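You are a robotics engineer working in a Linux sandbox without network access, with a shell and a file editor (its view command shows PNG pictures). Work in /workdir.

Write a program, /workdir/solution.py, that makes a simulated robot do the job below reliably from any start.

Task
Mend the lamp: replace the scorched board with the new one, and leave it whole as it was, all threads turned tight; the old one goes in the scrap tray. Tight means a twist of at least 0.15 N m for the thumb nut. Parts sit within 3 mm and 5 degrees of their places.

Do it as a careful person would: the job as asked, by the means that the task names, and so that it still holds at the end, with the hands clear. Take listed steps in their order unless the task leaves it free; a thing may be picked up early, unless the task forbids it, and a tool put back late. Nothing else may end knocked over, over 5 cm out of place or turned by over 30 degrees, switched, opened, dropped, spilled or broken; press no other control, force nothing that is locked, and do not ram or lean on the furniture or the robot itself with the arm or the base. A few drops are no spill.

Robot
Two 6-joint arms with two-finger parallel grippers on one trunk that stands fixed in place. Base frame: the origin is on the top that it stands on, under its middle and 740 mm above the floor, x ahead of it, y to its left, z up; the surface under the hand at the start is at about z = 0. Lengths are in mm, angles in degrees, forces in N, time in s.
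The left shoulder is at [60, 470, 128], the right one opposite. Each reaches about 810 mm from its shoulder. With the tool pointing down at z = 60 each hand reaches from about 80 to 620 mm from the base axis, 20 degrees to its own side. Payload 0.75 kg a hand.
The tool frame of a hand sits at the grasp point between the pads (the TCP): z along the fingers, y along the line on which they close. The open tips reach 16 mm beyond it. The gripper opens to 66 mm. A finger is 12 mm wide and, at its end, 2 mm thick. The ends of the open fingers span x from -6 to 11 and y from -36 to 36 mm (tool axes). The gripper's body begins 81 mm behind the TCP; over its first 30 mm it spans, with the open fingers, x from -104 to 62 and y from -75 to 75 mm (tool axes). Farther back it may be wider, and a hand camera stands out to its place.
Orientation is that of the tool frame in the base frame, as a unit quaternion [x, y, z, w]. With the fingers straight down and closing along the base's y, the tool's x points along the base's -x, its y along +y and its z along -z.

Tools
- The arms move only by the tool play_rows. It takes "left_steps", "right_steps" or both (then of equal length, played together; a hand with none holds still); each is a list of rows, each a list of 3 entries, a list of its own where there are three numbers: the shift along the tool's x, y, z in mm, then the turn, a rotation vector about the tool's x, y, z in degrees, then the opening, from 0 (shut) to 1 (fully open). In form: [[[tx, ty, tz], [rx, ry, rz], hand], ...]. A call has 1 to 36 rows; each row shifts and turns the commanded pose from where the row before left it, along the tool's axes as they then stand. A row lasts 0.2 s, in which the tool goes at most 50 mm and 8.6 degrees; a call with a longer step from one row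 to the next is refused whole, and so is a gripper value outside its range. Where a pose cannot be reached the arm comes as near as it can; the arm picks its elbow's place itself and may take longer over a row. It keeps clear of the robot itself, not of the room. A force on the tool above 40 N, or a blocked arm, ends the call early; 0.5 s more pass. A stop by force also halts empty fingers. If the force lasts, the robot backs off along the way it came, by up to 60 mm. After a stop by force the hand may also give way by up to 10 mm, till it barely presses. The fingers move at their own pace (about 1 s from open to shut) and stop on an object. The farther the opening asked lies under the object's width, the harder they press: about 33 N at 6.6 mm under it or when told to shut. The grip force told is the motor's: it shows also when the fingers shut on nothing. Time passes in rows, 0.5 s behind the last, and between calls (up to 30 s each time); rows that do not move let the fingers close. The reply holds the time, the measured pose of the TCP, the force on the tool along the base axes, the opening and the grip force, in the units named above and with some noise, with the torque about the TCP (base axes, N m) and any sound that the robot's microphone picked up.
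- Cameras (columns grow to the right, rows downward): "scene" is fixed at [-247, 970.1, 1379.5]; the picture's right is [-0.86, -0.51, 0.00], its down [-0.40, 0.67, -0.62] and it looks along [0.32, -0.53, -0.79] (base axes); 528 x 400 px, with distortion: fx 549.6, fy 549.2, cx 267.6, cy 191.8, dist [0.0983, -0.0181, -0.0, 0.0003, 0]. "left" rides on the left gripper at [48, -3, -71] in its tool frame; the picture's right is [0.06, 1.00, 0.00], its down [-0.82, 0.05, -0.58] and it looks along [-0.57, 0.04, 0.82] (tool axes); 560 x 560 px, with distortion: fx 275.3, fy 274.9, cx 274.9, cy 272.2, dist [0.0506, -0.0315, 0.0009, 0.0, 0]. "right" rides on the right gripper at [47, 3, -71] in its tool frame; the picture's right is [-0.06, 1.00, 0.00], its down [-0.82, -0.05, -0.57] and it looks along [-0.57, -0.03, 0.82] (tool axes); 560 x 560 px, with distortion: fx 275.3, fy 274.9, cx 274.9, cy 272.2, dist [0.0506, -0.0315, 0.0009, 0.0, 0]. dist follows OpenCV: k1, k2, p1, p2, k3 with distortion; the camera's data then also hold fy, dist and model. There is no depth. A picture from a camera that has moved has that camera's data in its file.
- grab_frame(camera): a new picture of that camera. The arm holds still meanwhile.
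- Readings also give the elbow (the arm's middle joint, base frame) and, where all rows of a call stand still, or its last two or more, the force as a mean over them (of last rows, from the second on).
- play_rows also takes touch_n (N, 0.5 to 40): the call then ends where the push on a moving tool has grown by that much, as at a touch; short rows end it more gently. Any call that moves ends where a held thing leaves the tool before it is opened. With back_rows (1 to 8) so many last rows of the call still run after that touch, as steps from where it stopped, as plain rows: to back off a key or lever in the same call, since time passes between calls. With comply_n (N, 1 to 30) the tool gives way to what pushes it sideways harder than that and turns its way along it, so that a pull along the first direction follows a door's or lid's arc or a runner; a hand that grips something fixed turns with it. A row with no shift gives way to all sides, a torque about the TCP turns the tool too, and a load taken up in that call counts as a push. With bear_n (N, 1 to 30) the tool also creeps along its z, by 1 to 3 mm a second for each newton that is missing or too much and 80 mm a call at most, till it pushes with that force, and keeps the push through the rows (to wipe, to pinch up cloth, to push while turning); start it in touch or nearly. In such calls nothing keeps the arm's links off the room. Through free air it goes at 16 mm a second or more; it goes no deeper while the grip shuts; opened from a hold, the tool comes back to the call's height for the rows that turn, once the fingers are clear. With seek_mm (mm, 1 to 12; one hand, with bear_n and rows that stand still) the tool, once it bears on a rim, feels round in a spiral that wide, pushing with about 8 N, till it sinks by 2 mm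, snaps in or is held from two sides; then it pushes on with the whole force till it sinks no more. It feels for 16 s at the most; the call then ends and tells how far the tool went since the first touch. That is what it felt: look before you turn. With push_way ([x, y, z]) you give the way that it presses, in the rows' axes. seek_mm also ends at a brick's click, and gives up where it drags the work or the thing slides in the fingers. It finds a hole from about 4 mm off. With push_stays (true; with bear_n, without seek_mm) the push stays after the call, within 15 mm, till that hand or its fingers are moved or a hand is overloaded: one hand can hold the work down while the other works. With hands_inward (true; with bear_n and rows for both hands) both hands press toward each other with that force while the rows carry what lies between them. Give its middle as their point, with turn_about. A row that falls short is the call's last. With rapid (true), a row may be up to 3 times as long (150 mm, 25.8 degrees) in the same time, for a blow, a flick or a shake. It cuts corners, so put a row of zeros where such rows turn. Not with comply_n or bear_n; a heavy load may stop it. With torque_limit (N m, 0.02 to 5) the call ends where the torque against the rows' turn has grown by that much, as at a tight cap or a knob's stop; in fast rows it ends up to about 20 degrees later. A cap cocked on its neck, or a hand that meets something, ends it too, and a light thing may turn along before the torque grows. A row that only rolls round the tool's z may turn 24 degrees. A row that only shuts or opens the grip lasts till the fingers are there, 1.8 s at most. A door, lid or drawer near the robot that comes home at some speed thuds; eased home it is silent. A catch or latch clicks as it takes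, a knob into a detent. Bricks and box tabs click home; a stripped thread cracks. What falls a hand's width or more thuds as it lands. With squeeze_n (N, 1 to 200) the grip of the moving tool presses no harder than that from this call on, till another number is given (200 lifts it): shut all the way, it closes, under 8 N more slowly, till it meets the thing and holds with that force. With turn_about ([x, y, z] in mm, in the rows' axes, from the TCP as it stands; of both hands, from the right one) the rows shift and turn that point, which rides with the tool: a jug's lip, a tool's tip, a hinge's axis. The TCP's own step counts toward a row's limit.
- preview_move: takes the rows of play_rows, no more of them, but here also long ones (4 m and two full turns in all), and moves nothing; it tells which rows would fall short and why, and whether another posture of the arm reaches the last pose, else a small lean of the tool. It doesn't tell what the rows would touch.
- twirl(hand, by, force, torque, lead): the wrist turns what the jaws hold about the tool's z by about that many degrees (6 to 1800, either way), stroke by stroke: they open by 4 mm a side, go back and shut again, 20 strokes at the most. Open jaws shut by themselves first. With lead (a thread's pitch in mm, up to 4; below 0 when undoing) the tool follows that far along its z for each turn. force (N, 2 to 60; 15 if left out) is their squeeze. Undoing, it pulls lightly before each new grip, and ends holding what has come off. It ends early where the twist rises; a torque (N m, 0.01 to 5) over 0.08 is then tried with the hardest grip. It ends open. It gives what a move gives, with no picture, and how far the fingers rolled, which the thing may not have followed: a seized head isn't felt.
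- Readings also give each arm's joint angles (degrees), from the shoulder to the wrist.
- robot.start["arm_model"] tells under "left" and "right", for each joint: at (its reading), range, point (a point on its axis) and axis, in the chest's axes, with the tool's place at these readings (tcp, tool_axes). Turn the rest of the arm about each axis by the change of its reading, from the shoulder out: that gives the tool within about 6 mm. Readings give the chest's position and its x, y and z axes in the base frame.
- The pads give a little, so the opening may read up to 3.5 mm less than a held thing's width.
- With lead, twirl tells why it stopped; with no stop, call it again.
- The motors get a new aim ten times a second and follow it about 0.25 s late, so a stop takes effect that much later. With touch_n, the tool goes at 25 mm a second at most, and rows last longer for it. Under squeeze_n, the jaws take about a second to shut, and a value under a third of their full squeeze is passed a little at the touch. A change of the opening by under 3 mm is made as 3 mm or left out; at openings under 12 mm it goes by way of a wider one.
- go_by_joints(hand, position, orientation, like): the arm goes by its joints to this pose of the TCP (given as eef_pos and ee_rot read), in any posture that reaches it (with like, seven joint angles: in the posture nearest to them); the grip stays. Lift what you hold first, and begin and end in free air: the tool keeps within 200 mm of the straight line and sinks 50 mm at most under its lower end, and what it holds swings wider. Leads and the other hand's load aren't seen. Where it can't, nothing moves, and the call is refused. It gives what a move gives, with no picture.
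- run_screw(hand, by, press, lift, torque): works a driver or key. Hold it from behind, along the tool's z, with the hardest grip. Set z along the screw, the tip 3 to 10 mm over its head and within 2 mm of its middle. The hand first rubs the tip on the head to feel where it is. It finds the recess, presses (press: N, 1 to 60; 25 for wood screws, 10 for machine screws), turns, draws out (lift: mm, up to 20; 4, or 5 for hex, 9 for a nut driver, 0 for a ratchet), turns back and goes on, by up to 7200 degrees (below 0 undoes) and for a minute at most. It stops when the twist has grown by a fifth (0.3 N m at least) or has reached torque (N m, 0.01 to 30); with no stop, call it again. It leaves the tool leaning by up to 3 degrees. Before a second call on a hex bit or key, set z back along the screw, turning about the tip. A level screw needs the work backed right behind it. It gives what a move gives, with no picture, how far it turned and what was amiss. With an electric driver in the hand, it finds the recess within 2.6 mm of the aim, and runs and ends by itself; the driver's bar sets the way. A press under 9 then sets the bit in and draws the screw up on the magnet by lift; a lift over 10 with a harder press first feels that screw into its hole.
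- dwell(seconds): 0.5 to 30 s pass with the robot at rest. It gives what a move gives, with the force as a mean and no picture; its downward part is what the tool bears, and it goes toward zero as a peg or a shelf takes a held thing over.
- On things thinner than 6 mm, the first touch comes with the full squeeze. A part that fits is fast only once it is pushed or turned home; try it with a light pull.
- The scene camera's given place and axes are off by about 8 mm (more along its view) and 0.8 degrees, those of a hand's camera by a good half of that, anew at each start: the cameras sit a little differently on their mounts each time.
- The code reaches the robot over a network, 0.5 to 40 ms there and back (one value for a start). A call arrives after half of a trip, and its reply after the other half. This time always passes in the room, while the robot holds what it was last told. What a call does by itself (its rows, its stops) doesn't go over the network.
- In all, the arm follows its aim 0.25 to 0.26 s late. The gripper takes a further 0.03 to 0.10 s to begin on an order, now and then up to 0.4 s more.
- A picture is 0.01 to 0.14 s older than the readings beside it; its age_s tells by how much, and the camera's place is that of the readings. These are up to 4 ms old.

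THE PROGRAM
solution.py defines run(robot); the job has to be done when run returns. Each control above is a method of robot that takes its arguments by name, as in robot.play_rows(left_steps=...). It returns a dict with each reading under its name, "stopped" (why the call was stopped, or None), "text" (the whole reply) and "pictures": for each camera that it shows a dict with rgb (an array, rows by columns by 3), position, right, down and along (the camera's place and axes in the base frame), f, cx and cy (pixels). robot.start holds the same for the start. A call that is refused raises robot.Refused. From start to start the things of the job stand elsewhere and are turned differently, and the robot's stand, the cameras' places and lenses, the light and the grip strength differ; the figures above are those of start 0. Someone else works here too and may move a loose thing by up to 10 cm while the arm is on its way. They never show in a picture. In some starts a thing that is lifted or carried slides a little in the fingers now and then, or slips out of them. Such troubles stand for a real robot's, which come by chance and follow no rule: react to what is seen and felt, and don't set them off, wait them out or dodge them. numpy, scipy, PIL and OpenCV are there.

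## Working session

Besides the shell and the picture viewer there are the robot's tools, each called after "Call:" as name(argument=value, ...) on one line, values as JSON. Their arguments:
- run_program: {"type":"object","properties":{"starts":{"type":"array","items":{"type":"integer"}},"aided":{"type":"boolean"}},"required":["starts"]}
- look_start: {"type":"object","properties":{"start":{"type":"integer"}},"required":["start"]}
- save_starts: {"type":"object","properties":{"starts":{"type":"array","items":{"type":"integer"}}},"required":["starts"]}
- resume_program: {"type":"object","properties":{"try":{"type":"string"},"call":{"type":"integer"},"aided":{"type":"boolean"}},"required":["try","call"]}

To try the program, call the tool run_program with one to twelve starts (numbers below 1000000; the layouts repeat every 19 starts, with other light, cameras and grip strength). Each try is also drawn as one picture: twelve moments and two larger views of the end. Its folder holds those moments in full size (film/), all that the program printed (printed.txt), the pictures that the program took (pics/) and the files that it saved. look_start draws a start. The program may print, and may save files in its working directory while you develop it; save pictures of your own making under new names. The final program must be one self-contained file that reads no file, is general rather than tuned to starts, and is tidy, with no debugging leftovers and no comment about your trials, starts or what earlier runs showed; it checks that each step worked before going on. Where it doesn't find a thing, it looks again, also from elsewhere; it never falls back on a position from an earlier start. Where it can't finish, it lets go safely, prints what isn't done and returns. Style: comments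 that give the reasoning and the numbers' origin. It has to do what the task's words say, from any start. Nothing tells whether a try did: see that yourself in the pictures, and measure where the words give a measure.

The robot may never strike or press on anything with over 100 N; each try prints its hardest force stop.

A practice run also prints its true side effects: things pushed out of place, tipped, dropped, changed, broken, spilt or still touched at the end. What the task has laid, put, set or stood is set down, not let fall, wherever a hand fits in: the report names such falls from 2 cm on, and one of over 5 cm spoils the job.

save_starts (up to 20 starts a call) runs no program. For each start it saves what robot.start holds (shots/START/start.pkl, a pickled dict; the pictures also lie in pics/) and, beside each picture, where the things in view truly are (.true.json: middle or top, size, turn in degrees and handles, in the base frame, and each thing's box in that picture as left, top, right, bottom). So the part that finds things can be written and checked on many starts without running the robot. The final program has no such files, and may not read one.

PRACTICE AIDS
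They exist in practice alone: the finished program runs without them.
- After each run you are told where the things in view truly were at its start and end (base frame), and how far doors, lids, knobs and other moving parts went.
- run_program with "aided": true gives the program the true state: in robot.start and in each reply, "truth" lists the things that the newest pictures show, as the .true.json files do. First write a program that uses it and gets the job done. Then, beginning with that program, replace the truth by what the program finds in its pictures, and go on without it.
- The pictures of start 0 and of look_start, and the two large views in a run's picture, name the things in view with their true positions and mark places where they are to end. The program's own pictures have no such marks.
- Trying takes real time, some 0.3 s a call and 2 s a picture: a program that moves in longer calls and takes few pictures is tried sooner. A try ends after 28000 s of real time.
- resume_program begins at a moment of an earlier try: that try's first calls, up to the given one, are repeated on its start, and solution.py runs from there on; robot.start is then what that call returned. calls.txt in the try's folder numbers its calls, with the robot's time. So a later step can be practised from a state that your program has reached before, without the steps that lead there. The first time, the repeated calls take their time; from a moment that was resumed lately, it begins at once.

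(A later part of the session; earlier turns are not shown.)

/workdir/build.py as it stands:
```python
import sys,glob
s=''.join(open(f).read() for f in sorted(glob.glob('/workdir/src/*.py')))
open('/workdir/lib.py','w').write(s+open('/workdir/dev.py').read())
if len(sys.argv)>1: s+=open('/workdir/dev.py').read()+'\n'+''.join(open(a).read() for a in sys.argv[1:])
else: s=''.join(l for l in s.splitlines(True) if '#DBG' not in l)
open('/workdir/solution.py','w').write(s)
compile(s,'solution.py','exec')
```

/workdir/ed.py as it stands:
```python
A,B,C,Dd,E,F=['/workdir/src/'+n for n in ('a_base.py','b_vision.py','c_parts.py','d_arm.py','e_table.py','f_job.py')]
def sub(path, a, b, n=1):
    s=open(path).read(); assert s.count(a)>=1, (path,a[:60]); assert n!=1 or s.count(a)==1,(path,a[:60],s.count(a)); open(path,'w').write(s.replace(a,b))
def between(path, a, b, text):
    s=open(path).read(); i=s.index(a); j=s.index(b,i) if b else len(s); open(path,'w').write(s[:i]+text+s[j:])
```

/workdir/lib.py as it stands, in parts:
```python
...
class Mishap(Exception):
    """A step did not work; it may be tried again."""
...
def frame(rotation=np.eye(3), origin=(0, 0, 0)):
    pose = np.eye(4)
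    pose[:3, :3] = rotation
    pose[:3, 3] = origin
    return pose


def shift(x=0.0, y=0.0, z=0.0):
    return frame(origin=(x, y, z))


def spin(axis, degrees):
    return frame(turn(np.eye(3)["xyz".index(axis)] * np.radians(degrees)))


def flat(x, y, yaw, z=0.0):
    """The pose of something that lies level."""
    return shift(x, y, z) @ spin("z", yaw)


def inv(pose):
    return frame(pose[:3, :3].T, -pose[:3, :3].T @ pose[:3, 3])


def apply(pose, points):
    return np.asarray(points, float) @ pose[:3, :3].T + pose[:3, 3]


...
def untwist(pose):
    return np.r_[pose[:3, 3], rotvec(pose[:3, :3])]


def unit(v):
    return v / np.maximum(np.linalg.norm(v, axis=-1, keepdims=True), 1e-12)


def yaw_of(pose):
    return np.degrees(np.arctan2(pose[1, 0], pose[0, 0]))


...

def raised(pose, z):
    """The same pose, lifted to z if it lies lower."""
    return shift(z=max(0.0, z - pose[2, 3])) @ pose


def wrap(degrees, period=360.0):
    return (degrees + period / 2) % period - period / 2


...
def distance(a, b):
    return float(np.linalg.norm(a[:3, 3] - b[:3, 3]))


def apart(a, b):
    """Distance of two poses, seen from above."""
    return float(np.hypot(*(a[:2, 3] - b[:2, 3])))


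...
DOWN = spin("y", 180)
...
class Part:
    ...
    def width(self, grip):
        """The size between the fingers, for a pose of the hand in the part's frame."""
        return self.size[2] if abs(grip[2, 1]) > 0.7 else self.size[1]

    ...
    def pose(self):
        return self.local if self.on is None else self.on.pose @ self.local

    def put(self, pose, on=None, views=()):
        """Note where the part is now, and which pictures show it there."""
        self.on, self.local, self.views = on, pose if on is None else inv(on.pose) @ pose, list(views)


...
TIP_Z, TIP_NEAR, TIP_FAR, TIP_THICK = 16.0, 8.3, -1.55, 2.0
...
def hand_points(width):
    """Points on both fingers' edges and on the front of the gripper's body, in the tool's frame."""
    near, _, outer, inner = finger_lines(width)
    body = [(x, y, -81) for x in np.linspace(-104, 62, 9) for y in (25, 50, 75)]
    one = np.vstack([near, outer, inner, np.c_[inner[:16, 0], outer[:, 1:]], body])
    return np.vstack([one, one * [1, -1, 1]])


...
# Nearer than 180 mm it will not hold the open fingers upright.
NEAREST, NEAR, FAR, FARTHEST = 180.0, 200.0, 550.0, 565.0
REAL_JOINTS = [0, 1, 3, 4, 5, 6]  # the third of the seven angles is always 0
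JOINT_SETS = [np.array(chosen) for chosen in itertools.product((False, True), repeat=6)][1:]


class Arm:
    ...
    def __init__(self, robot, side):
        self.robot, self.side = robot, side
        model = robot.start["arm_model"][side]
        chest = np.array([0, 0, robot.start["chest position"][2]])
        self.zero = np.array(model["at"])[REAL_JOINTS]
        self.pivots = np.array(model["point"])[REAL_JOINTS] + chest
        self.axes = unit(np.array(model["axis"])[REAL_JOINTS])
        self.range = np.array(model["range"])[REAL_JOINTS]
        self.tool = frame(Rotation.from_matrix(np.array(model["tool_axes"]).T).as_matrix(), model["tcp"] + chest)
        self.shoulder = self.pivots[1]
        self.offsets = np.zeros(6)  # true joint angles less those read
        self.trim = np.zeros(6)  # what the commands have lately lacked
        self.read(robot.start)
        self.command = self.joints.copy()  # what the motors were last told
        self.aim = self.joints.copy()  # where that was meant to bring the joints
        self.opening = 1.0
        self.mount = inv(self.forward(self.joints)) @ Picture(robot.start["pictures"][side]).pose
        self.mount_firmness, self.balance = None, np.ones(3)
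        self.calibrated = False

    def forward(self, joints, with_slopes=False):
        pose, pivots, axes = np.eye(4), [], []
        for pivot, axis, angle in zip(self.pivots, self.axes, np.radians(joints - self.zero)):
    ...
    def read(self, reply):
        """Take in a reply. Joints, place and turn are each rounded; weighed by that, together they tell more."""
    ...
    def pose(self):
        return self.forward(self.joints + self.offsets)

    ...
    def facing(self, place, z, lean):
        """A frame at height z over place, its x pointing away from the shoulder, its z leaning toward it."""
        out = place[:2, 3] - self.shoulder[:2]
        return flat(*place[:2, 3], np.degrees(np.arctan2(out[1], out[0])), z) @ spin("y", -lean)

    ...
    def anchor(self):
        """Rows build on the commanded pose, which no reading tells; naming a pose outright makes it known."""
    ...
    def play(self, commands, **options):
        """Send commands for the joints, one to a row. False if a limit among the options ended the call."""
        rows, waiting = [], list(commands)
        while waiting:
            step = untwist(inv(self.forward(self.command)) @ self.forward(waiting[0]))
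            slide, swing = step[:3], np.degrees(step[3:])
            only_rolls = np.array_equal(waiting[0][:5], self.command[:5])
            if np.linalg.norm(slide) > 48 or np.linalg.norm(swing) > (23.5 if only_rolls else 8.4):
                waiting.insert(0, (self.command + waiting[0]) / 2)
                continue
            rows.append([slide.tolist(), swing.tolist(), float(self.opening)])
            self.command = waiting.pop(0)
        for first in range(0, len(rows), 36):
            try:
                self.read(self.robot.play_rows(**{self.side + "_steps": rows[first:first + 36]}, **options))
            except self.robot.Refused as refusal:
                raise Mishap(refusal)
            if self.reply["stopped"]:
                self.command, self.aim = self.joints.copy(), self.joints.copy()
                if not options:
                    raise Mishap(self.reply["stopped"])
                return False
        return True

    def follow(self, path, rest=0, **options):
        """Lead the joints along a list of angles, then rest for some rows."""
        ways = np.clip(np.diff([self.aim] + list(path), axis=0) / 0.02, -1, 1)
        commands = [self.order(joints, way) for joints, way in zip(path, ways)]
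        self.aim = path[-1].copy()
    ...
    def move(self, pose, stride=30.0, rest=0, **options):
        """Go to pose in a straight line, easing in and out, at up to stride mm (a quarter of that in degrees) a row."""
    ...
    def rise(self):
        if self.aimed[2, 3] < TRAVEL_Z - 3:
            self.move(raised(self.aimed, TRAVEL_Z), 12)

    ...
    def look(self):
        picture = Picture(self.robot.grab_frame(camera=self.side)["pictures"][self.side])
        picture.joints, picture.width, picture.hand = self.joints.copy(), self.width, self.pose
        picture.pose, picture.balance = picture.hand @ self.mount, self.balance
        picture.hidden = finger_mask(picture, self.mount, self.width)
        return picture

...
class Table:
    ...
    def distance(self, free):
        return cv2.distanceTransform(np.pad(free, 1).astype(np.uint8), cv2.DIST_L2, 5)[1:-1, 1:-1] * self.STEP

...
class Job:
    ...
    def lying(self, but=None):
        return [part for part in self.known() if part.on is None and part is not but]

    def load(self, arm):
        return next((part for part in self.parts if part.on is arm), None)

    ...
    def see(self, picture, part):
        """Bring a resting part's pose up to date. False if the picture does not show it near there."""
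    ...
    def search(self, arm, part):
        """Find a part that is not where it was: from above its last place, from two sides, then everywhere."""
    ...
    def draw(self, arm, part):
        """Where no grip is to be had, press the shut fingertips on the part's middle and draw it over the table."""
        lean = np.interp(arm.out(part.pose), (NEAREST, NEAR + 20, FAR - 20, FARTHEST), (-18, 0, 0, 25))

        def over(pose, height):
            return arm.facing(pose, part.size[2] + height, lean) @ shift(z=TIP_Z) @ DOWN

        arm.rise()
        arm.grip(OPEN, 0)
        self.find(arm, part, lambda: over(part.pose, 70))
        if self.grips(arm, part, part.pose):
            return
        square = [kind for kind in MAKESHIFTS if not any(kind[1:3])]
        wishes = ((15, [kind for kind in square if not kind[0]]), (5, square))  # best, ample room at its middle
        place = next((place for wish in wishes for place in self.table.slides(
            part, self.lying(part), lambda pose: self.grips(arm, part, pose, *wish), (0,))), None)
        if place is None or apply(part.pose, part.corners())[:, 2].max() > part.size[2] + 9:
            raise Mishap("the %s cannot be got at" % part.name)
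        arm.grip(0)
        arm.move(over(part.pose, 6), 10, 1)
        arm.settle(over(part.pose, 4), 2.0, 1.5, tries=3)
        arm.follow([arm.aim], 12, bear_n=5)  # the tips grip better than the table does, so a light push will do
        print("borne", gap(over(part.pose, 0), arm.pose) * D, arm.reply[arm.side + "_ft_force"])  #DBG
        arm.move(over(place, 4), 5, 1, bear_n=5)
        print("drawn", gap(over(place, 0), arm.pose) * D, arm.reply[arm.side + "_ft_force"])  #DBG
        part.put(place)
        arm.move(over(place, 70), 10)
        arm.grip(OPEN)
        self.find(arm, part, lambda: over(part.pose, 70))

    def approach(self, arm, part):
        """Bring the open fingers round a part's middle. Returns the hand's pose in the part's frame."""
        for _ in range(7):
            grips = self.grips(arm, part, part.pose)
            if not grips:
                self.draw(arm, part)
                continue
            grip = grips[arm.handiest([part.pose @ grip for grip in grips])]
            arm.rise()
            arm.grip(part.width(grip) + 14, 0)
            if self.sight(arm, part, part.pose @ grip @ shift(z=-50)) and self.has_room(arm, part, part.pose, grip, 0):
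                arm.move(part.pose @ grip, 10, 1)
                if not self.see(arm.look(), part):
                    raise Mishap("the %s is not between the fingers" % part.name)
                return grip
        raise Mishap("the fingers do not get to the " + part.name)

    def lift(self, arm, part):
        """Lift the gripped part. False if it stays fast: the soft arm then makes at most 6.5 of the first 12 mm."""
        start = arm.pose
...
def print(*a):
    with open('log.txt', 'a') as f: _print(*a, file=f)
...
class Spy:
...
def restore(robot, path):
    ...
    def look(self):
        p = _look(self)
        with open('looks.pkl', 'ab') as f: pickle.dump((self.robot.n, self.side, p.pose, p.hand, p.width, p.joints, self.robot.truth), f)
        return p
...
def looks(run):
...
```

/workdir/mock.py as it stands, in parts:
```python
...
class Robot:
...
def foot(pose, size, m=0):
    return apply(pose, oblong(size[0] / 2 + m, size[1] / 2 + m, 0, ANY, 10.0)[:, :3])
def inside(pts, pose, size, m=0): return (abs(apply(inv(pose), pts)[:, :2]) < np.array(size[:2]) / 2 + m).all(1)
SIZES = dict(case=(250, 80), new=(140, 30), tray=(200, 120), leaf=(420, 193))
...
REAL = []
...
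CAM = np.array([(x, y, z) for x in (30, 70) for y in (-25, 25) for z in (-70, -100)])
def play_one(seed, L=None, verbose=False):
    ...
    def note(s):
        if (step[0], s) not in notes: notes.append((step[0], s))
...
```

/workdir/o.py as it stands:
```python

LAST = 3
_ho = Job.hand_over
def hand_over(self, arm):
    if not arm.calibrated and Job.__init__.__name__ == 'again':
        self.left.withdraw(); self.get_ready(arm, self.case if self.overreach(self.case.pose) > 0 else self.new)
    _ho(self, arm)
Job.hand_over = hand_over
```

```bash
cd /workdir && cat rs.sh; cat > x10.py <<'E'
def run(robot):
    robot = Spy(robot)
    job = restore(robot, '/workdir/runs/060_start281/ck_6.pkl')
    for arm in (job.left, job.right): arm.robot = robot; arm.read(robot.start)
    arm = job.right; arm.anchor()
    def prev(poses):
        cur = arm.forward(arm.command); rows = []
        for p in poses:
            st = untwist(inv(cur) @ p); rows.append([st[:3].tolist(), np.degrees(st[3:]).tolist(), 44 / 66]); cur = p
        return robot._r.preview_move(right_steps=rows)
    r = prev([flat(86, -5, 77, 112) @ DOWN, flat(86, -5, 77, 68) @ DOWN, flat(86, -5, 77, 18) @ DOWN])
    print({k: v for k, v in r.items() if k != 'pictures'})
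    r = prev([flat(150, -5, 77, 112) @ DOWN, flat(150, -5, 77, 68) @ DOWN, flat(150, -5, 77, 18) @ DOWN])
    print({k: v for k, v in r.items() if k != 'pictures'})
    r = prev([flat(700, -5, 77, 112) @ DOWN])
    print({k: v for k, v in r.items() if k != 'pictures'})
    r = prev([flat(100, -420, 77, 112) @ DOWN, flat(160, -420, 77, 18) @ DOWN])
    print({k: v for k, v in r.items() if k != 'pictures'})
E
python3 build.py x10.py
```

```text
#!/bin/bash
# rs.sh try step : build for resuming, print the call number
echo "FIRST,LAST,FROM=$2,${3:-99},'$1'" > o.py; python3 build.py full.py o.py; grep "CHECKPOINT $2 " runs/$1/log.txt
```

Call:
resume_program(try="060_start281", call=316, aided=true)

```text
start 281: the program ran to its end; ended at 433 s after 5 calls; force stops 0; side effects: none; picture: runs/061_start281/film.png
truly, at the start (base frame, mm): lamp case middle [310.0, 136.0, 33.0], turned -119.0 degrees; new board middle [294.0, 376.0, 6.0], turned 120.0 degrees; lamp reflector middle [310.0, 136.0, 41.0], turned -119.0 degrees; lamp lens middle [310.0, 136.0, 57.0], turned -119.0 degrees; thumb nut middle [359.0, 226.0, 63.0], turned -119.0 degrees; thumb nut middle [260.0, 45.0, 63.0], turned -119.0 degrees; scrap tray top [250.0, -208.0, 4.0], turned -110.0 degrees; scrap tray middle [250.0, -208.0, 14.0], turned -110.0 degrees; leaflet middle [583.0, 94.0, 133.0], turned -77.0 degrees
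truly, at the end (base frame, mm): lamp case middle [309.0, 136.0, 33.0], turned -119.0 degrees; new board middle [294.0, 376.0, 6.0], turned 120.0 degrees; lamp reflector middle [149.0, 255.0, 9.0], turned -134.0 degrees; lamp lens middle [404.0, 540.0, 8.0], turned -74.0 degrees; thumb nut middle [323.0, 528.0, 8.0], turned -175.0 degrees; thumb nut middle [336.0, 457.0, 8.0], turned -162.0 degrees; scorched board middle [88.0, -7.0, 6.0], turned -103.0 degrees; scrap tray top [250.0, -208.0, 4.0], turned -110.0 degrees; scrap tray middle [250.0, -208.0, 14.0], turned -110.0 degrees
```

```bash
cd /workdir && cat runs/061_start281/log.txt | cut -c1-900; python3 - <<'E'
import glob,re,sys
sys.path.insert(0,'/workdir')
from lib import *
for d in sorted(glob.glob('/workdir/runs/0[3-6][0-9]_start*')):
    if d.split('/')[-1][:3] not in ('047','049','051','053','054','060'): continue
    step=0; L=None
    for l in open(d+'/log.txt'):
        if l.startswith('STEP'): step=int(l.split()[1])
        m=re.match(r'    spot \d+ c(\d+) (.*?) ([\d.]+) \d+ \[(.*?)\] (\S+)',l)
        if m and step>0 and m[2] not in('lamp case','scrap tray') and float(m[3])>0.8:
            if L is None:
                L=[]
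                with open(d+'/looks.pkl','rb') as f:
                    while True:
                        try: L.append(pickle.load(f))
                        except EOFError: break
            c=int(m[1]); prev=[x for x in L if x[0]<c][-1]; p=np.array(m[4].split(),float)
            print(d.split('/')[-1][4:],m[2],prev[1],prev[3][:2,3].round(0),round(wrap(yaw_of(prev[3]),180)),'->',p[:2].round(0),round(wrap(float(m[5]),180)),'d',round(np.linalg.norm(p[:2]-prev[3][:2,3])))
E
```

```text
{'stopped': None, 'text': "right hand would fall short: row 3 (row 3: the arm would meet the robot's body; short by 37.0 mm and 0.0 degrees; no clear posture reaches the last pose from here; it does with the tool turned by [-16.0, 25.0, 0.0] degrees about the base axes)", 'right hand would fall short': "row 3 (row 3: the arm would meet the robot's body; short by 37.0 mm and 0.0 degrees; no clear posture reaches the last pose from here; it does with the tool turned by [-16.0, 25.0, 0.0] degrees about the base axes)", 'truth': [{'name': 'lamp case', 'centre': [309.0, 136.0, 33.0], 'size': [250.0, 80.0, 65.0], 'yaw': -119.0, 'tilt': 0, 'foot_top_z': [0.0, 65.0]}, {'name': 'new board', 'centre': [294.0, 376.0, 6.0], 'size': [140.0, 30.0, 12.0], 'yaw': 120.0, 'tilt': 0, 'foot_top_z': [0.0, 12.0]}, {'name': 'lamp reflector', 'centre': [149.0, 255.0, 9.0], 'size': [230.0, 52.0, 18.0], 'yaw': -1
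{'stopped': None, 'text': 'every row is in reach', 'every row is in reach': '', 'truth': [{'name': 'lamp case', 'centre': [309.0, 136.0, 33.0], 'size': [250.0, 80.0, 65.0], 'yaw': -119.0, 'tilt': 0, 'foot_top_z': [0.0, 65.0]}, {'name': 'new board', 'centre': [294.0, 376.0, 6.0], 'size': [140.0, 30.0, 12.0], 'yaw': 120.0, 'tilt': 0, 'foot_top_z': [0.0, 12.0]}, {'name': 'lamp reflector', 'centre': [149.0, 255.0, 9.0], 'size': [230.0, 52.0, 18.0], 'yaw': -134.0, 'tilt': 0, 'foot_top_z': [0.0, 18.0]}, {'name': 'lamp lens', 'centre': [404.0, 540.0, 8.0], 'size': [230.0, 52.0, 15.0], 'yaw': -74.0, 'tilt': 0, 'foot_top_z': [0.0, 15.0]}, {'name': 'thumb nut', 'centre': [323.0, 528.0, 8.0], 'size': [22.0, 22.0, 16.0], 'yaw': -175.0, 'tilt': 0, 'foot_top_z': [0.0, 16.0]}, {'name': 'thumb nut', 'centre': [336.0, 457.0, 8.0], 'size': [22.0, 22.0, 16.0], 'yaw': -162.0, 'tilt': 0, 'foot_top_z': [0.0, 
{'stopped': None, 'text': 'right hand would fall short: row 1 (row 1: the arm is stretched; short by 280.0 mm and 8.0 degrees; no clear posture reaches the last pose from here)', 'right hand would fall short': 'row 1 (row 1: the arm is stretched; short by 280.0 mm and 8.0 degrees; no clear posture reaches the last pose from here)', 'truth': [{'name': 'lamp case', 'centre': [309.0, 136.0, 33.0], 'size': [250.0, 80.0, 65.0], 'yaw': -119.0, 'tilt': 0, 'foot_top_z': [0.0, 65.0]}, {'name': 'new board', 'centre': [294.0, 376.0, 6.0], 'size': [140.0, 30.0, 12.0], 'yaw': 120.0, 'tilt': 0, 'foot_top_z': [0.0, 12.0]}, {'name': 'lamp reflector', 'centre': [149.0, 255.0, 9.0], 'size': [230.0, 52.0, 18.0], 'yaw': -134.0, 'tilt': 0, 'foot_top_z': [0.0, 18.0]}, {'name': 'lamp lens', 'centre': [404.0, 540.0, 8.0], 'size': [230.0, 52.0, 15.0], 'yaw': -74.0, 'tilt': 0, 'foot_top_z': [0.0, 15.0]}, {'name':
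{'stopped': None, 'text': "right hand would fall short: row 1, 2 (row 1: the arm would meet the robot's body; short by 22.0 mm and 1.0 degrees; no clear posture reaches the last pose from here)", 'right hand would fall short': "row 1, 2 (row 1: the arm would meet the robot's body; short by 22.0 mm and 1.0 degrees; no clear posture reaches the last pose from here)", 'truth': [{'name': 'lamp case', 'centre': [309.0, 136.0, 33.0], 'size': [250.0, 80.0, 65.0], 'yaw': -119.0, 'tilt': 0, 'foot_top_z': [0.0, 65.0]}, {'name': 'new board', 'centre': [294.0, 376.0, 6.0], 'size': [140.0, 30.0, 12.0], 'yaw': 120.0, 'tilt': 0, 'foot_top_z': [0.0, 12.0]}, {'name': 'lamp reflector', 'centre': [149.0, 255.0, 9.0], 'size': [230.0, 52.0, 18.0], 'yaw': -134.0, 'tilt': 0, 'foot_top_z': [0.0, 18.0]}, {'name': 'lamp lens', 'centre': [404.0, 540.0, 8.0], 'size': [230.0, 52.0, 15.0], 'yaw': -74.0, 'tilt': 0, 'f
start210 scorched board right [230.  -1.] -81 -> [247.   1.] -82 d 18
start210 reflector left [348. 312.] -37 -> [270. 366.] -37 d 95
start212 scorched board right [251.  -1.] 15 -> [257.   8.] 16 d 11
start213 scorched board right [271. -41.] 87 -> [258. -48.] 86 d 15
start219 scorched board right [320.  -1.] 74 -> [319.  -9.] 73 d 9
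start220 scorched board right [172.   1.] -79 -> [188.   2.] -79 d 16
start222 scorched board right [210.  -1.] -70 -> [212.   6.] -69 d 7
start222 lens left [480. 469.] -70 -> [486. 542.] -69 d 73
start223 reflector left [250. 260.] -33 -> [242. 288.] -34 d 29
start226 scorched board right [191. -20.] -85 -> [181. -11.] -84 d 14
start226 reflector left [371. 280.] -84 -> [392. 206.] -85 d 77
start228 scorched board right [200.  19.] 74 -> [218.  14.] 72 d 19
start229 scorched board right [228. -20.] -81 -> [244. -18.] -81 d 16
start237 scorched board right [170.  69.] 25 -> [180.  76.] 25 d 12
start238 scorched board right [321.   2.] 75 -> [320.  -8.] 73 d 9
start239 scorched board right [170.   0.] -79 -> [187.  -0.] -79 d 17
start241 second nut left [331. 449.] -10 -> [268. 527.] 5 d 100
start245 scorched board right [190. -19.] -85 -> [180.  -7.] -84 d 16
start246 second nut left [332. 450.] -10 -> [363. 521.] 5 d 77
start247 scorched board right [192.  20.] 60 -> [210.  14.] 59 d 18
start248 scorched board right [220.   0.] -83 -> [234.   1.] -83 d 14
start249 scorched board right [250.  29.] 86 -> [258.  39.] 86 d 13
start249 second nut left [399. 429.] -6 -> [323. 417.] 5 d 77
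start250 scorched board right [250.  -1.] 16 -> [257.   8.] 16 d 11
start252 new board left [ 86. 253.] -83 -> [ 73. 239.] -4 d 18
start257 scorched board right [330.  -1.] 73 -> [328. -11.] 72 d 10
start258 scorched board right [171.  -0.] -79 -> [188.  -1.] -78 d 17
start260 reflector left [420. 301.] -86 -> [400. 363.] -86 d 66
start261 scorched board right [280.   9.] 87 -> [268. -45.] 88 d 56
start264 scorched board right [189. -19.] -85 -> [181.  -7.] -83 d 15
start265 scorched board right [179.  -8.] 88 -> [132. -59.] 85 d 69
start266 scorched board right [190.  20.] 59 -> [209.  15.] 58 d 20
start267 scorched board right [221.   1.] -82 -> [235.   3.] -82 d 14
start268 reflector left [191. 280.] 57 -> [241. 304.] 57 d 56
start271 new board left [ 87. 334.] -79 -> [101. 339.] 11 d 15
start272 new board left [171. 230.] -19 -> [116. 217.] -20 d 56
start273 scorched board right [170.  -1.] 82 -> [136. -89.] 82 d 95
start274 reflector left [379. 310.] -36 -> [319. 333.] -36 d 64
start276 scorched board right [331.   0.] 74 -> [331. -10.] 73 d 10
start277 scorched board right [171.  -1.] -78 -> [187.   1.] -79 d 17
start280 reflector left [250. 259.] -33 -> [215. 303.] -32 d 56
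start280 reflector left [175.  88.] -73 -> [96. 85.] -86 d 80
start280 reflector left [179.  86.] -73 -> [ 69. 121.] -89 d 115
start281 scorched board right [152.  36.] 76 -> [86. -6.] 77 d 78
start283 scorched board right [189. -29.] -85 -> [179. -17.] -83 d 16
start284 second nut left [331. 450.] -9 -> [277. 532.] 5 d 98
start285 scorched board right [190.  21.] 61 -> [208.  14.] 59 d 19
```

```bash
cd /workdir && cat > x10.py <<'E'
import re
def run(robot):
    robot = Spy(robot)
    job = restore(robot, '/workdir/runs/060_start281/ck_6.pkl')
    for arm in (job.left, job.right): arm.robot = robot; arm.read(robot.start)
    arm = job.right; arm.offsets[:] = 0
    arm.move(flat(250, -100, 60, 150) @ DOWN, rest=1); arm.anchor()
    def prev(poses, w):
        cur = arm.forward(arm.command); rows = []
        for p in poses:
            st = untwist(inv(cur) @ p); rows.append([st[:3].tolist(), np.degrees(st[3:]).tolist(), w / 66]); cur = p
        return robot._r.preview_move(right_steps=rows)['text']
    out = []
    for z, az, yaw, lean, w in list(itertools.product((18, 68), (-70, -35, 0, 35), range(-60, 221, 45), (0, 25), (44,))) + list(itertools.product((28, 112, 160), (0,), range(-60, 221, 45), (0, 15, 35), (0,))):
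        def P(r): return spin('z', az) @ shift(r, 0, z) @ spin('y', lean) @ spin('z', yaw - az) @ DOWN
        t = prev([P(230), P(20)], w)
        m = re.search(r'short: row ([\d, ]+) \(row \d: (.*?); short by ([\d.]+) mm and ([\d.]+)', t)
        out.append((z, az, yaw, lean, w, m and m[1], m and m[2], m and float(m[3]), m and float(m[4])))
    pickle.dump(out, open('probe.pkl', 'wb'))
E
python3 build.py x10.py
```

```text
(no output)
```

Call:
resume_program(try="060_start281", call=316, aided=true)

```text
start 281: the program ran to its end; ended at 435 s after 177 calls; force stops 0; side effects: none; picture: runs/062_start281/film.png
truly, at the start (base frame, mm): lamp case middle [310.0, 136.0, 33.0], turned -119.0 degrees; new board middle [294.0, 376.0, 6.0], turned 120.0 degrees; lamp reflector middle [310.0, 136.0, 41.0], turned -119.0 degrees; lamp lens middle [310.0, 136.0, 57.0], turned -119.0 degrees; thumb nut middle [359.0, 226.0, 63.0], turned -119.0 degrees; thumb nut middle [260.0, 45.0, 63.0], turned -119.0 degrees; scrap tray top [250.0, -208.0, 4.0], turned -110.0 degrees; scrap tray middle [250.0, -208.0, 14.0], turned -110.0 degrees; leaflet middle [583.0, 94.0, 133.0], turned -77.0 degrees
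truly, at the end (base frame, mm): lamp case middle [309.0, 136.0, 33.0], turned -119.0 degrees; new board middle [294.0, 376.0, 6.0], turned 120.0 degrees; lamp reflector middle [149.0, 255.0, 9.0], turned -134.0 degrees; lamp lens middle [404.0, 540.0, 8.0], turned -74.0 degrees; thumb nut middle [323.0, 528.0, 8.0], turned -175.0 degrees; thumb nut middle [336.0, 457.0, 8.0], turned -162.0 degrees; scorched board middle [88.0, -7.0, 6.0], turned -103.0 degrees; scrap tray top [250.0, -208.0, 4.0], turned -110.0 degrees; scrap tray middle [250.0, -208.0, 14.0], turned -110.0 degrees
```

```bash
cd /workdir && python3 - <<'E'
import pickle,collections
o=pickle.load(open('runs/062_start281/probe.pkl','rb'))
g=collections.defaultdict(list)
for z,az,yaw,lean,w,rows,why,s,a in o:
    g[(z,az,lean,w)].append('%4s%s'%('-' if s is None else round(20+s), ' ' if s is None else ('b' if 'body' in why else 's')+('' if rows=='2' else '!')))
print('z az lean w | yaw -60 -15 30 75 120 165 210')
for k,v in g.items(): print(k,' '.join(v))
print(set(x[6] for x in o))
E
```

```text
z az lean w | yaw -60 -15 30 75 120 165 210
(18, -70, 0, 44)   87b  106b  111b   89b  128b  292b!  301b!
(18, -70, 25, 44)   58b   89b   92b   73b   67b   89b  301b!
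(18, -35, 0, 44)   80b   86b  112b  113b   87b  120b  108b
(18, -35, 25, 44)   72b   66b   93b   94b   67b   62b   90b
(18, 0, 0, 44)  107b   82b   84b  113b  111b  118b   81b
(18, 0, 25, 44)   91b   64b   77b   95b   91b   58b   68b
(18, 35, 0, 44)  333b!  328b!  321b!  308b!   45s!   42s!   44s!
(18, 35, 25, 44)  335b!  331b!  324b!  308b!  111s!  107s!  101s!
(68, -70, 0, 44)   76b   80b   87b   66b  121b   84b  264b!
(68, -70, 25, 44)   33b   69b   72b   50b   60b   66b  266b!
(68, -35, 0, 44)   51b   66b   87b   90b   52b  109b   81b
(68, -35, 25, 44)   51b   43b   74b   71b   43b   46b   67b
(68, 0, 0, 44)   83b   57b   57b   90b   86b  101b   56b
(68, 0, 25, 44)   71b   41b   54b   75b   69b   40b   45b
(68, 35, 0, 44)  306b!  301b!  295b!  280b!   59s!   54s!   57s!
(68, 35, 25, 44)  309b!  304b!  297b!  121s!  115s!  109s!  102s!
(28, 0, 0, 0)  102b   74b   82b  108b  105b  116b   77b
(28, 0, 15, 0)   94b   67b   78b   99b   95b   78b   71b
(28, 0, 35, 0)   91b   68b   80b   95b   88b   61b   71b
(112, 0, 0, 0)   63b   43b   47b   67b   63b   87b   39b
(112, 0, 15, 0)   54b    -     -    58b   55b   49b    - 
(112, 0, 35, 0)   50b    -     -    52b   44b    -     - 
(160, 0, 0, 0)   47b   27b    -    52b   48b   71b   24b
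(160, 0, 15, 0)   38b    -     -    42b   32b   33b    - 
(160, 0, 35, 0)   32b    -     -    37b   28b    -     - 
{None, "the arm would meet the robot's body", 'the arm is stretched', 'joint 2 at its end (1 is at the shoulder)'}
```

```bash
cd /workdir && cat mock.py; grep -n "facing" src/*.py
```

```text
# kinematic mock with perfect perception: planning on random layouts
import sys, glob, pickle, collections, os
import lib
from lib import *
START = pickle.load(open('shots/0/start.pkl', 'rb'))
class R: pass
if not os.path.exists('cover.pkl'):
    n = 0; runs = sorted(glob.glob('runs/05[134]_start*'))
    for run in runs: n = n + restore(R(), run + '/ck_1.pkl').table.bare.astype(int)
    pickle.dump(n, open('cover.pkl', 'wb'))
COVER = pickle.load(open('cover.pkl', 'rb')) >= 4
class Robot:
    start = START
    class Refused(Exception): pass
def foot(pose, size, m=0):
    return apply(pose, oblong(size[0] / 2 + m, size[1] / 2 + m, 0, ANY, 10.0)[:, :3])
def inside(pts, pose, size, m=0): return (abs(apply(inv(pose), pts)[:, :2]) < np.array(size[:2]) / 2 + m).all(1)
SIZES = dict(case=(250, 80), new=(140, 30), tray=(200, 120), leaf=(420, 193))
import json
REAL = []
for i in range(19):
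    d = {'leaf': (600, 100, -90)}
    for f in glob.glob('shots/%d/pics/*.true.json' % i):
        for t in json.load(open(f))['things']:
            k = {'lamp case': 'case', 'new board': 'new', 'scrap tray': 'tray', 'leaflet': 'leaf'}.get(t['name'])
            if k and 'centre' in t: d[k] = (*t['centre'][:2], t['yaw'])
    REAL.append(d)
def layout(seed):
    g = np.random.default_rng(seed); u = g.uniform
    while True:
        L = dict(case=flat(u(180, 440), u(-100, 220), u(-170, -50)), new=flat(u(70, 450), u(-250, 420), u(0, 360)),
                 tray=flat(u(170, 420), u(-330, -100) if u() < .7 else u(-100, 350), u(0, 360)), leaf=flat(u(500, 680), u(-200, 220), u(-103, -73)))
        if seed >= 1000:
            L = {k: flat(x + u(-60, 60), y + u(-60, 60), a + u(-1, 1) * (10 if k == 'leaf' else 30)) for k, (x, y, a) in REAL[seed % 19].items()}
        ok = all(not inside(foot(L[a], SIZES[a]), L[b], SIZES[b], 30).any() for a in L for b in L if a != b)
        for a in L:
            for c, r in (((60, 470), 115), ((60, -470), 115), ((0, 0), 90)): ok &= np.linalg.norm(foot(L[a], SIZES[a])[:, :2] - c, axis=1).min() > r
        if ok: return L
CAM = np.array([(x, y, z) for x in (30, 70) for y in (-25, 25) for z in (-70, -100)])
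def play_one(seed, L=None, verbose=False):
    L = L or layout(seed); job = Job(Robot()); notes = []; step = ['']
    def note(s):
        if (step[0], s) not in notes: notes.append((step[0], s))
    def check(arm):
        pose = arm.pose; load = job.load(arm)
        pts = apply(pose, np.vstack([hand_points(arm.width), CAM])); lp = np.zeros((0, 3))
        if load: lp = apply(load.pose, np.vstack([oblong(*load.size[:2] / 2, 0, ANY, 15.)[:, :3]]))
        for nm, p in (('hand', pts), ('load', lp)):
            if not len(p): continue
            q = apply(inv(L['leaf']), p)
            if ((abs(q[:, 0]) < 210) & (q[:, 2] < 265) & (q[:, 1] > -96 + q[:, 2] * 0.45) & (q[:, 1] < 96)).any(): note(nm + ' hits leaflet')
            for c in ((60, 470), (60, -470)):
                if ((np.linalg.norm(p[:, :2] - c, axis=1) < 62) & (p[:, 2] < 150)).any(): note(nm + ' hits foot')
            for o in job.parts:
                if o.on is None and o.local is not None and o is not load and o is not job.target and not (o is job.case and job.target is not None and job.target.on is job.case):
                    q = apply(inv(o.pose), p)
                    if any((abs(q - c) < np.array(h) - 1.6).all(1).any() for c, h in o.boxes) and not (nm == 'load' and o is job.case): note('%s hits %s' % (nm, o.name)); verbose and print('   hit', o.name, apply(inv(o.pose), pose[:3, 3]), tilt_of(pose @ DOWN), arm.width, load and load.name)
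    job.target = None
    for arm in (job.left, job.right):
        def follow(path, rest=0, arm=arm, **o):
            for j in path: arm.joints = arm.aim = j.copy(); check(arm)
            arm.command = arm.aim.copy(); return True
        def move(pose, *a, arm=arm, **o):
            Arm.move(arm, pose, *a, **o)
            if distance(arm.pose, pose) > 3: note('%s short by %d' % (arm.side, distance(arm.pose, pose) // 10 * 10))
            return True
        def grip(w, *a, arm=arm, **o): arm.width = min(w, 66) if w else arm.width * bool(job.load(arm))
        arm.follow, arm.move, arm.grip = follow, move, grip
        arm.anchor = lambda: None; arm.look = lambda: None; arm.find_mount = lambda: None
        arm.settle = lambda pose, *a, arm=arm, **k: arm.move(pose)
        arm.drag = lambda pose, arm=arm: arm.move(pose)
        arm.reply = collections.defaultdict(lambda: [0, 0, 0])
    def shut_on(arm, name, width): arm.width = width
    def lift(arm, part):
        part.put(part.pose, arm); arm.move(shift(z=40) @ arm.pose); return True
    _approach, _draw, _slide = job.approach, job.draw, job.slide
    def approach(arm, part): job.target = part; return _approach(arm, part)
    def draw(arm, part): note('(draw %s)' % part.name); return _draw(arm, part)
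    def slide(arm, *a): job.target = job.case; note('(slide %s%s%s)' % (arm.side, ' leaning' * bool(tilt_of(a[0]) > 5), ' staged' * (len(job.slides) > 1))); return _slide(arm, *a)
    def undo(nut): job.approach(job.left, nut); shut_on(job.left, '', 22); lift(job.left, nut)
    def put_on(nut): job.seat(nut, job.seats[nut], STUD_TOP)
    truth = {job.case: L['case'], job.new: L['new'], job.tray: L['tray']}
    def sees(arm, pose): return arm.out(pose) < 720
    def spot_anywhere(pictures, part, sigma=None):
        pose = truth[part] if part.local is None else part.pose
        return Fit(pose, float(sees(pictures[0], pose)), 100)
    def sweep(arm):
        for _ in Job.sweep(job, arm): yield arm
    def calibrate(arm, part):
        for along, height, angle, lean in ((0, 230, 0, 0), (-40, 180, 80, 0), (40, 190, -80, 0), (40, 170, 35, 8), (-40, 160, -35, -5)):
            job.view(arm, part.pose @ shift(along), height, angle, lean)
        arm.calibrated = True; return []
    def get_ready(arm, part):
        pics = list(sweep(arm)); f = spot_anywhere(pics, part)
        if not f.share: raise Mishap('the %s is not to be seen' % part.name)
        part.put(f.pose); calibrate(arm, part); return pics
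    def search(arm, part):
        f = spot_anywhere(list(sweep(arm)), part)
        if not f.share: raise Mishap('the %s is not to be seen' % part.name)
        part.put(f.pose)
    def table(pictures, parts):
        x, y = np.meshgrid(np.arange(-450, 452, 5.), np.arange(-650, 652, 5.)); P = apply(Table.MIDDLE, np.stack([x, y, 0 * x], -1))
        q = apply(inv(L['leaf']), P); t = apply(inv(L['tray']), P)
        bare = COVER & ~((q[..., 1] > -100) & (abs(q[..., 0]) < 215 + 0.2 * (q[..., 1] + 100))) & ~((abs(t[..., 0]) < 106) & (abs(t[..., 1]) < 66))
        rgb = np.where(bare[..., None], TABLE_RGB, [200, 100, 50.]); pic = R(); pic.pose = shift(350, 200, 9000)
        old = lib.from_above; lib.from_above = lambda *a: (rgb, np.ones(bare.shape, bool), P)
        try: return Table([pic], parts)
        finally: lib.from_above = old
    lib.Table = table; lib.print = print if verbose else lambda *a: None
    job.__dict__.update(shut_on=shut_on, lift=lift, approach=approach, draw=draw, slide=slide, undo=undo, put_on=put_on, see=lambda *a: True, check_load=lambda *a: None,
                        spot_anywhere=spot_anywhere, sweep=sweep, calibrate=calibrate, get_ready=get_ready, search=search)
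    for name, f in job.steps():
        step[0] = name
        try: f()
        except Mishap as m: note('FAIL ' + str(m)); break
    return notes, job, L
def brief(L): return ' '.join('%s(%d,%d,%d)' % (k, *p[:2, 3], yaw_of(p)) for k, p in L.items())
def one(seed):
    n, job, L = play_one(seed); return seed, n, brief(L)
if __name__ == '__main__':
    import multiprocessing as mp
    cnt = collections.defaultdict(list)
    with mp.Pool(2) as p:
        for seed, notes, b in p.imap(one, range(int(sys.argv[1]), int(sys.argv[2]))):
            for n in notes: cnt[n].append(seed)
    for k, v in sorted(cnt.items(), key=lambda kv: -len(kv[1])): print(len(v), k, v[:7])
src/d_arm.py:92:    def facing(self, place, z, lean):
src/f_job.py:133:        arm.move(arm.facing(place, 40, lean) @ spin("z", angle) @ shift(-ahead, aside, height - 40) @ DOWN, rest=1)
src/f_job.py:333:            return arm.facing(pose, part.size[2] + height, lean) @ shift(z=TIP_Z) @ DOWN
```

```bash
cd /workdir && python3 - <<'E'
from ed import *
sub(Dd,'''    def facing(self, place, z, lean):
        """A frame at height z over place, its x pointing away from the shoulder, its z leaning toward it."""
        out = place[:2, 3] - self.shoulder[:2]
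        return flat(*place[:2, 3], np.degrees(np.arctan2(out[1], out[0])), z) @ spin("y", -lean)

''','')
sub(A,'''def raised(pose, z):''','''def facing(origin, place, z, lean):
    """A frame at height z over place, its x pointing away from the point origin, its z leaning toward it."""
    out = place[:2, 3] - origin[:2]
    return flat(*place[:2, 3], np.degrees(np.arctan2(out[1], out[0])), z) @ spin("y", -lean)


def raised(pose, z):''')
sub(Dd,'''NEAREST, NEAR, FAR, FARTHEST = 180.0, 200.0, 550.0, 565.0
''','''NEAREST, NEAR, FAR, FARTHEST = 180.0, 200.0, 550.0, 565.0
# By preview_move, an upright hand stops up to 120 mm from the trunk's axis, one that leans away 67 mm from it.
TRUNK, OFF_TRUNK = np.zeros(3), 122.0
''')
sub(F,'''        arm.move(arm.facing(place, 40, lean) @ spin("z", angle) @ shift(-ahead, aside, height - 40) @ DOWN, rest=1)
''','''        toward = facing(arm.shoulder, place, 40, lean) @ spin("z", angle)
        arm.move(toward @ shift(-ahead, aside, height - 40) @ DOWN, rest=1)
''')
sub(F,'''            return False
        points = apply(hand, hand_points(part.width(grip) + 14))
''','''            return False
        if min(apart(hand @ shift(z=back), shift(*TRUNK)) for back in (0, -100)) < OFF_TRUNK + 2 * spare:
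            return False
        if any(distance(hand, barred) < 30 for barred in arm.barred):
            return False
        points = apply(hand, hand_points(part.width(grip) + 14))
''')
sub(Dd,'''        self.calibrated = False

''','''        self.calibrated = False
        self.barred = []  # poses that the hand was sent to and did not get to

''')
sub(F,'''        lean = np.interp(arm.out(part.pose), (NEAREST, NEAR + 20, FAR - 20, FARTHEST), (-18, 0, 0, 25))

        def over(pose, height):
            return arm.facing(pose, part.size[2] + height, lean) @ shift(z=TIP_Z) @ DOWN
''','''        lean = np.interp(arm.out(part.pose), (NEAREST, NEAR + 20, FAR - 20, FARTHEST), (-18, 0, 0, 25))
        posture = facing(arm.shoulder, part.pose, 0, lean)
        if apart(part.pose, shift(*TRUNK)) < OFF_TRUNK + 5:
            posture = facing(TRUNK, part.pose, 0, -18)

        def over(pose, height):
            return frame(posture[:3, :3], (*pose[:2, 3], part.size[2] + height)) @ shift(z=TIP_Z) @ DOWN
''')
sub(F,'''                arm.move(part.pose @ grip, 10, 1)
                if not self.see(arm.look(), part):
                    raise Mishap("the %s is not between the fingers" % part.name)
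                return grip
''','''                arm.move(part.pose @ grip, 10, 1)
                if distance(arm.pose, part.pose @ grip) > 15:  # three times what the arm may trail by
                    arm.barred.append(part.pose @ grip)
                    raise Mishap("the hand does not get down to the " + part.name)
                if not self.see(arm.look(), part):
                    raise Mishap("the %s is not between the fingers" % part.name)
                return grip
''')
s=open('mock.py').read()
s=s.replace('''        pts = apply(pose, np.vstack([hand_points(arm.width), CAM]))''','''        r = np.hypot(*pose[:2, 3]); psi = abs(wrap(yaw_of(pose @ DOWN) - np.degrees(np.arctan2(pose[1, 3], pose[0, 3])))); away = -pose[:2, 2] @ unit(pose[:2, 3])
        need = np.interp(psi, (20, 70, 180), (84, 113, 120)) - 0.47 * (pose[2, 3] - 18) - 45 * min(away, 0.4)
        if r < need: note('%s meets trunk' % arm.side)
        pts = apply(pose, np.vstack([hand_points(arm.width), CAM]))''')
s=s.replace('''    def approach(arm, part): job.target = part; return _approach(arm, part)''','''    moved = []; g = np.random.default_rng(seed)
    victim = getattr(job, MOVE) if hasattr(job, MOVE) else job.nuts[1] if MOVE == 'nut' else None
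    def approach(arm, part):
        job.target = part
        if part is victim and part.on is None and not moved:
            for _ in range(200):
                a = g.uniform(0, 6.283); r = g.uniform(55, 100); pose = shift(r * np.cos(a), r * np.sin(a)) @ part.pose; pts = foot(pose, part.size)
                ok = not any(inside(pts, o.pose, o.size, 5).any() or inside(foot(o.pose, o.size), pose, part.size, 5).any() for o in job.lying(part))
                ok &= not inside(pts, L['leaf'], SIZES['leaf'], 5).any() and not inside(pts, L['tray'], SIZES['tray'], 5).any()
                for c, r in (((60, 470), 100), ((60, -470), 100), ((0, 0), 52)): ok &= np.linalg.norm(pts[:, :2] - c, axis=1).min() > r
                ok &= pts[:, 0].min() > -30
                if ok: break
            if ok: moved.append((part.pose, pose)); part.put(pose); verbose and print('moved', moved[0][0][:2, 3], '->', pose[:2, 3], yaw_of(pose))
        return _approach(arm, part)''')
s=s.replace('''        try: f()
        except Mishap as m: note('FAIL ' + str(m)); break
''','''        for k in range(3):
            try: f(); break
            except Mishap as m: note('(mishap) ' + str(m)); job.left.rise(); job.right.rise()
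        else: note('FAIL'); break
''')
s=s.replace("class Robot:","MOVE = os.environ.get('MOVE', '')\nclass Robot:")
s=s.replace('''        if seed >= 1000:
            L = {k: flat(x + u(-60, 60), y + u(-60, 60), a + u(-1, 1) * (10 if k == 'leaf' else 30)) for k, (x, y, a) in REAL[seed % 19].items()}''','''        if seed >= 1000:
            L = {k: flat(x + u(-60, 60), y + u(-60, 60), a + u(-1, 1) * (10 if k == 'leaf' else 30)) for k, (x, y, a) in REAL[seed % 19].items()}
        if seed >= 19000: return {k: flat(*v) for k, v in REAL[seed % 19].items()}''')
open('mock.py','w').write(s)
E
python3 build.py full.py; time MOVE=old timeout 560 python3 mock.py 19000 19114
```

```text
30 ('take off the first nut', '(slide left)') [19001, 19002, 19006, 19013, 19017, 19020, 19021]
30 ('slide the lamp back to its place', '(slide left)') [19001, 19002, 19006, 19013, 19017, 19020, 19021]
15 ('lay the scorched board in the scrap tray', '(draw scorched board)') [19009, 19012, 19014, 19021, 19028, 19053, 19056]
6 ('fit the new board', '(draw new board)') [19005, 19024, 19043, 19062, 19081, 19100]
6 ('take off the first nut', '(slide right)') [19007, 19026, 19045, 19064, 19083, 19102]
6 ('slide the lamp back to its place', '(slide right)') [19007, 19026, 19045, 19064, 19083, 19102]
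1 ('lay the scorched board in the scrap tray', 'right short by 0') [19073]
1 ('lay the scorched board in the scrap tray', 'right short by 10') [19073]
real	2m14.004s
user	4m23.966s
sys	0m0.453s
```

```bash
cd /workdir && for m in reflector lens nut; do echo == $m; MOVE=$m timeout 190 python3 mock.py 19000 19114 | grep -v "(slide"; done
```

```text
== reflector
6 ('fit the new board', '(draw new board)') [19005, 19024, 19043, 19062, 19081, 19100]
4 ('put back the reflector', 'hand hits leaflet') [19013, 19032, 19051, 19089]
3 ('put back the reflector', 'load hits leaflet') [19012, 19032, 19051]
1 ('put back the reflector', '(draw reflector)') [19113]
== lens
6 ('fit the new board', '(draw new board)') [19005, 19024, 19043, 19062, 19081, 19100]
4 ('put back the lens', 'load hits leaflet') [19019, 19057, 19074, 19104]
3 ('put back the lens', 'hand hits leaflet') [19057, 19074, 19104]
== nut
19 ('turn the second nut tight', '(draw second nut)') [19004, 19023, 19028, 19037, 19039, 19040, 19043]
6 ('fit the new board', '(draw new board)') [19005, 19024, 19043, 19062, 19081, 19100]
```

```bash
cd /workdir && for m in new; do echo == $m; MOVE=$m timeout 290 python3 mock.py 19000 19152 | grep -v "(slide"; done; echo == old; MOVE=old timeout 280 python3 mock.py 19114 19304 | grep -v "(slide"
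```

```text
== new
3 ('fit the new board', '(draw new board)') [19005, 19043, 19104]
3 ('fit the new board', 'hand hits leaflet') [19075, 19147, 19151]
== old
24 ('lay the scorched board in the scrap tray', '(draw scorched board)') [19117, 19123, 19129, 19130, 19142, 19143, 19149]
10 ('fit the new board', '(draw new board)') [19119, 19138, 19157, 19176, 19195, 19214, 19233]
1 ('lay the scorched board in the scrap tray', 'hand hits leaflet') [19261]
```

```bash
cd /workdir && python3 - <<'E'
s=open('mock.py').read()
s=s.replace('''(q[:, 1] < 96)).any(): note(nm + ' hits leaflet')''','''(q[:, 1] < 96)).any():
                note(nm + ' hits leaflet'); m = (abs(q[:, 0]) < 210) & (q[:, 2] < 265); deep[nm] = max(deep.get(nm, 0), np.minimum(q[m, 1] + 96 - q[m, 2] * 0.45, 210 - abs(q[m, 0])).max())''')
s=s.replace("step = ['']\n","step = ['']; deep = job.deep = {}\n")
open('mock.py','w').write(s)
E
cat > t34.py <<'E'
import mock,sys
from mock import *
for mv,seeds in (('nut',[19004,19023,19028,19037,19039,19040,19043]),('reflector',[19012,19013,19032,19051,19089]),('lens',[19019,19057,19074,19104]),('new',[19075,19147,19151]),('old',[19261])):
    mock.MOVE=mv
    for s in seeds:
        import io,contextlib
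        b=io.StringIO()
        with contextlib.redirect_stdout(b): n,job,L=play_one(s,verbose=True)
        print(mv,s,[l for l in b.getvalue().split('\n') if l.startswith('moved')],{k:round(v) for k,v in job.deep.items()},'leaf',L['leaf'][:2,3],round(yaw_of(L['leaf'])))
E
python3 t34.py; sed -n '/def place_for/,/return best/p' src/e_table.py
```

```text
nut 19004 ['moved [290. 460.] -> [199.19 450.42] -32.99999999999969'] {} leaf [565.  26.] -94
nut 19023 ['moved [290. 460.] -> [223.06 521.61] -32.99999999999969'] {} leaf [565.  26.] -94
nut 19028 ['moved [300. 460.] -> [218.14 425.55] -96.00000000000394'] {} leaf [625. 181.] -89
nut 19037 ['moved [290. 460.] -> [204.99 409.63] -33.00000000000279'] {} leaf [600. 100.] -90
nut 19039 ['moved [290. 460.] -> [212.49 426.01] -35.000000000000504'] {} leaf [576. -14.] -89
nut 19040 ['moved [290. 460.] -> [229.49 420.11] -32.00000000000245'] {} leaf [ 651. -200.] -88
nut 19043 ['moved [290. 460.] -> [196.64 454.35] -52.00000000000023'] {} leaf [600. 100.] -90
reflector 19012 ['moved [380. 360.] -> [435.34 408.58] 37.99999999991616'] {'load': 1} leaf [571. 111.] -84
reflector 19013 ['moved [440. 250.] -> [498.79 251.8 ] 21.999999999980208'] {'hand': 12} leaf [620. -18.] -73
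reflector 19032 ['moved [440. 250.] -> [488.01 212.57] 21.999999999980208'] {'hand': 25, 'load': 0} leaf [620. -18.] -73
reflector 19051 ['moved [440. 250.] -> [497.28 210.03] 21.999999999980208'] {'hand': 31, 'load': 6} leaf [620. -18.] -73
reflector 19089 ['moved [440. 250.] -> [502.   284.74] 21.999999999980208'] {'hand': 2} leaf [620. -18.] -73
lens 19019 ['moved [450. 440.] -> [506.64 445.72] 59.999999999764015'] {'load': 6} leaf [613. 164.] -91
lens 19057 ['moved [450. 440.] -> [522.01 471.31] 59.999999999764015'] {'hand': 0, 'load': 7} leaf [613. 164.] -91
lens 19074 ['moved [380. 440.] -> [462.12 469.22] 50.99999999999115'] {'hand': 8, 'load': 9} leaf [551. 177.] -88
lens 19104 ['moved [460. 450.] -> [556.06 445.09] -155.9999999998427'] {'hand': 34, 'load': 16} leaf [625. 181.] -89
new 19075 ['moved [400. 254.] -> [456.37 237.38] -71.0'] {'hand': 13} leaf [600. 100.] -90
new 19147 ['moved [302. 322.] -> [329.59 230.77] 145.0'] {'hand': 5} leaf [504. 151.] -90
new 19151 ['moved [400. 254.] -> [449.62 173.45] -71.0'] {'hand': 6} leaf [600. 100.] -90
old 19261 ['moved [290.  10.] -> [378.23  30.99] -93.00000000003071'] {'hand': 4} leaf [504. 151.] -90
    def place_for(self, part, others, arms, near, reach=FAR - 40):
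        """A bare place for the part that these arms reach: roomy, close to near, and little turned."""
        room, points = self.room(others), self.points[::2, ::2].reshape(-1, 3)
        for arm in arms:
            out = np.linalg.norm(points[:, :2] - arm.shoulder[:2], axis=1)
            points = points[(out > NEAR + 30) & (out < reach)]
        # The hand is 130 mm in radius, but only from 100 mm up, and a stand-up card leans away from its foot.
        way = part.pose[:3, 3] + np.linspace(0, 1, 20)[:, None, None] * (points - part.pose[:3, 3])
        headroom = self.at(self.headroom, way)
        lack = np.maximum(85 - headroom[-1], np.minimum(100, headroom[[0, -1]].min(0) - 10) - headroom.min(0)).clip(0)
        points, lack = points[lack < 30], lack[lack < 30]
        best = (-np.inf, None)
        for angle in range(-90, 90, 15) if len(points) else ():
            turned = flat(0, 0, yaw_of(part.pose) + angle)
            spine = np.outer(np.linspace(-0.5, 0.5, 13) * (part.size[0] - part.size[1] / 2), turned[:3, 0])
            margin = self.at(room, points[:, None] + spine).min(1) - part.size[1] / 2
            detour = np.linalg.norm(points[:, :2] - near[:2, 3], axis=1)
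            merit = np.minimum(margin, 42) - 0.08 * detour - 0.05 * abs(angle)
            merit -= 5 * lack  # only where nothing else is left
            merit[margin < 24] = -np.inf  # the open fingers stand 20 mm out at the height of the lamp
            if merit.max() > best[0]:
                best = (merit.max(), shift(*points[np.argmax(merit)]) @ turned)
        if best[1] is None:
            raise Mishap("no bare place for the " + part.name)
        return best[1]
```

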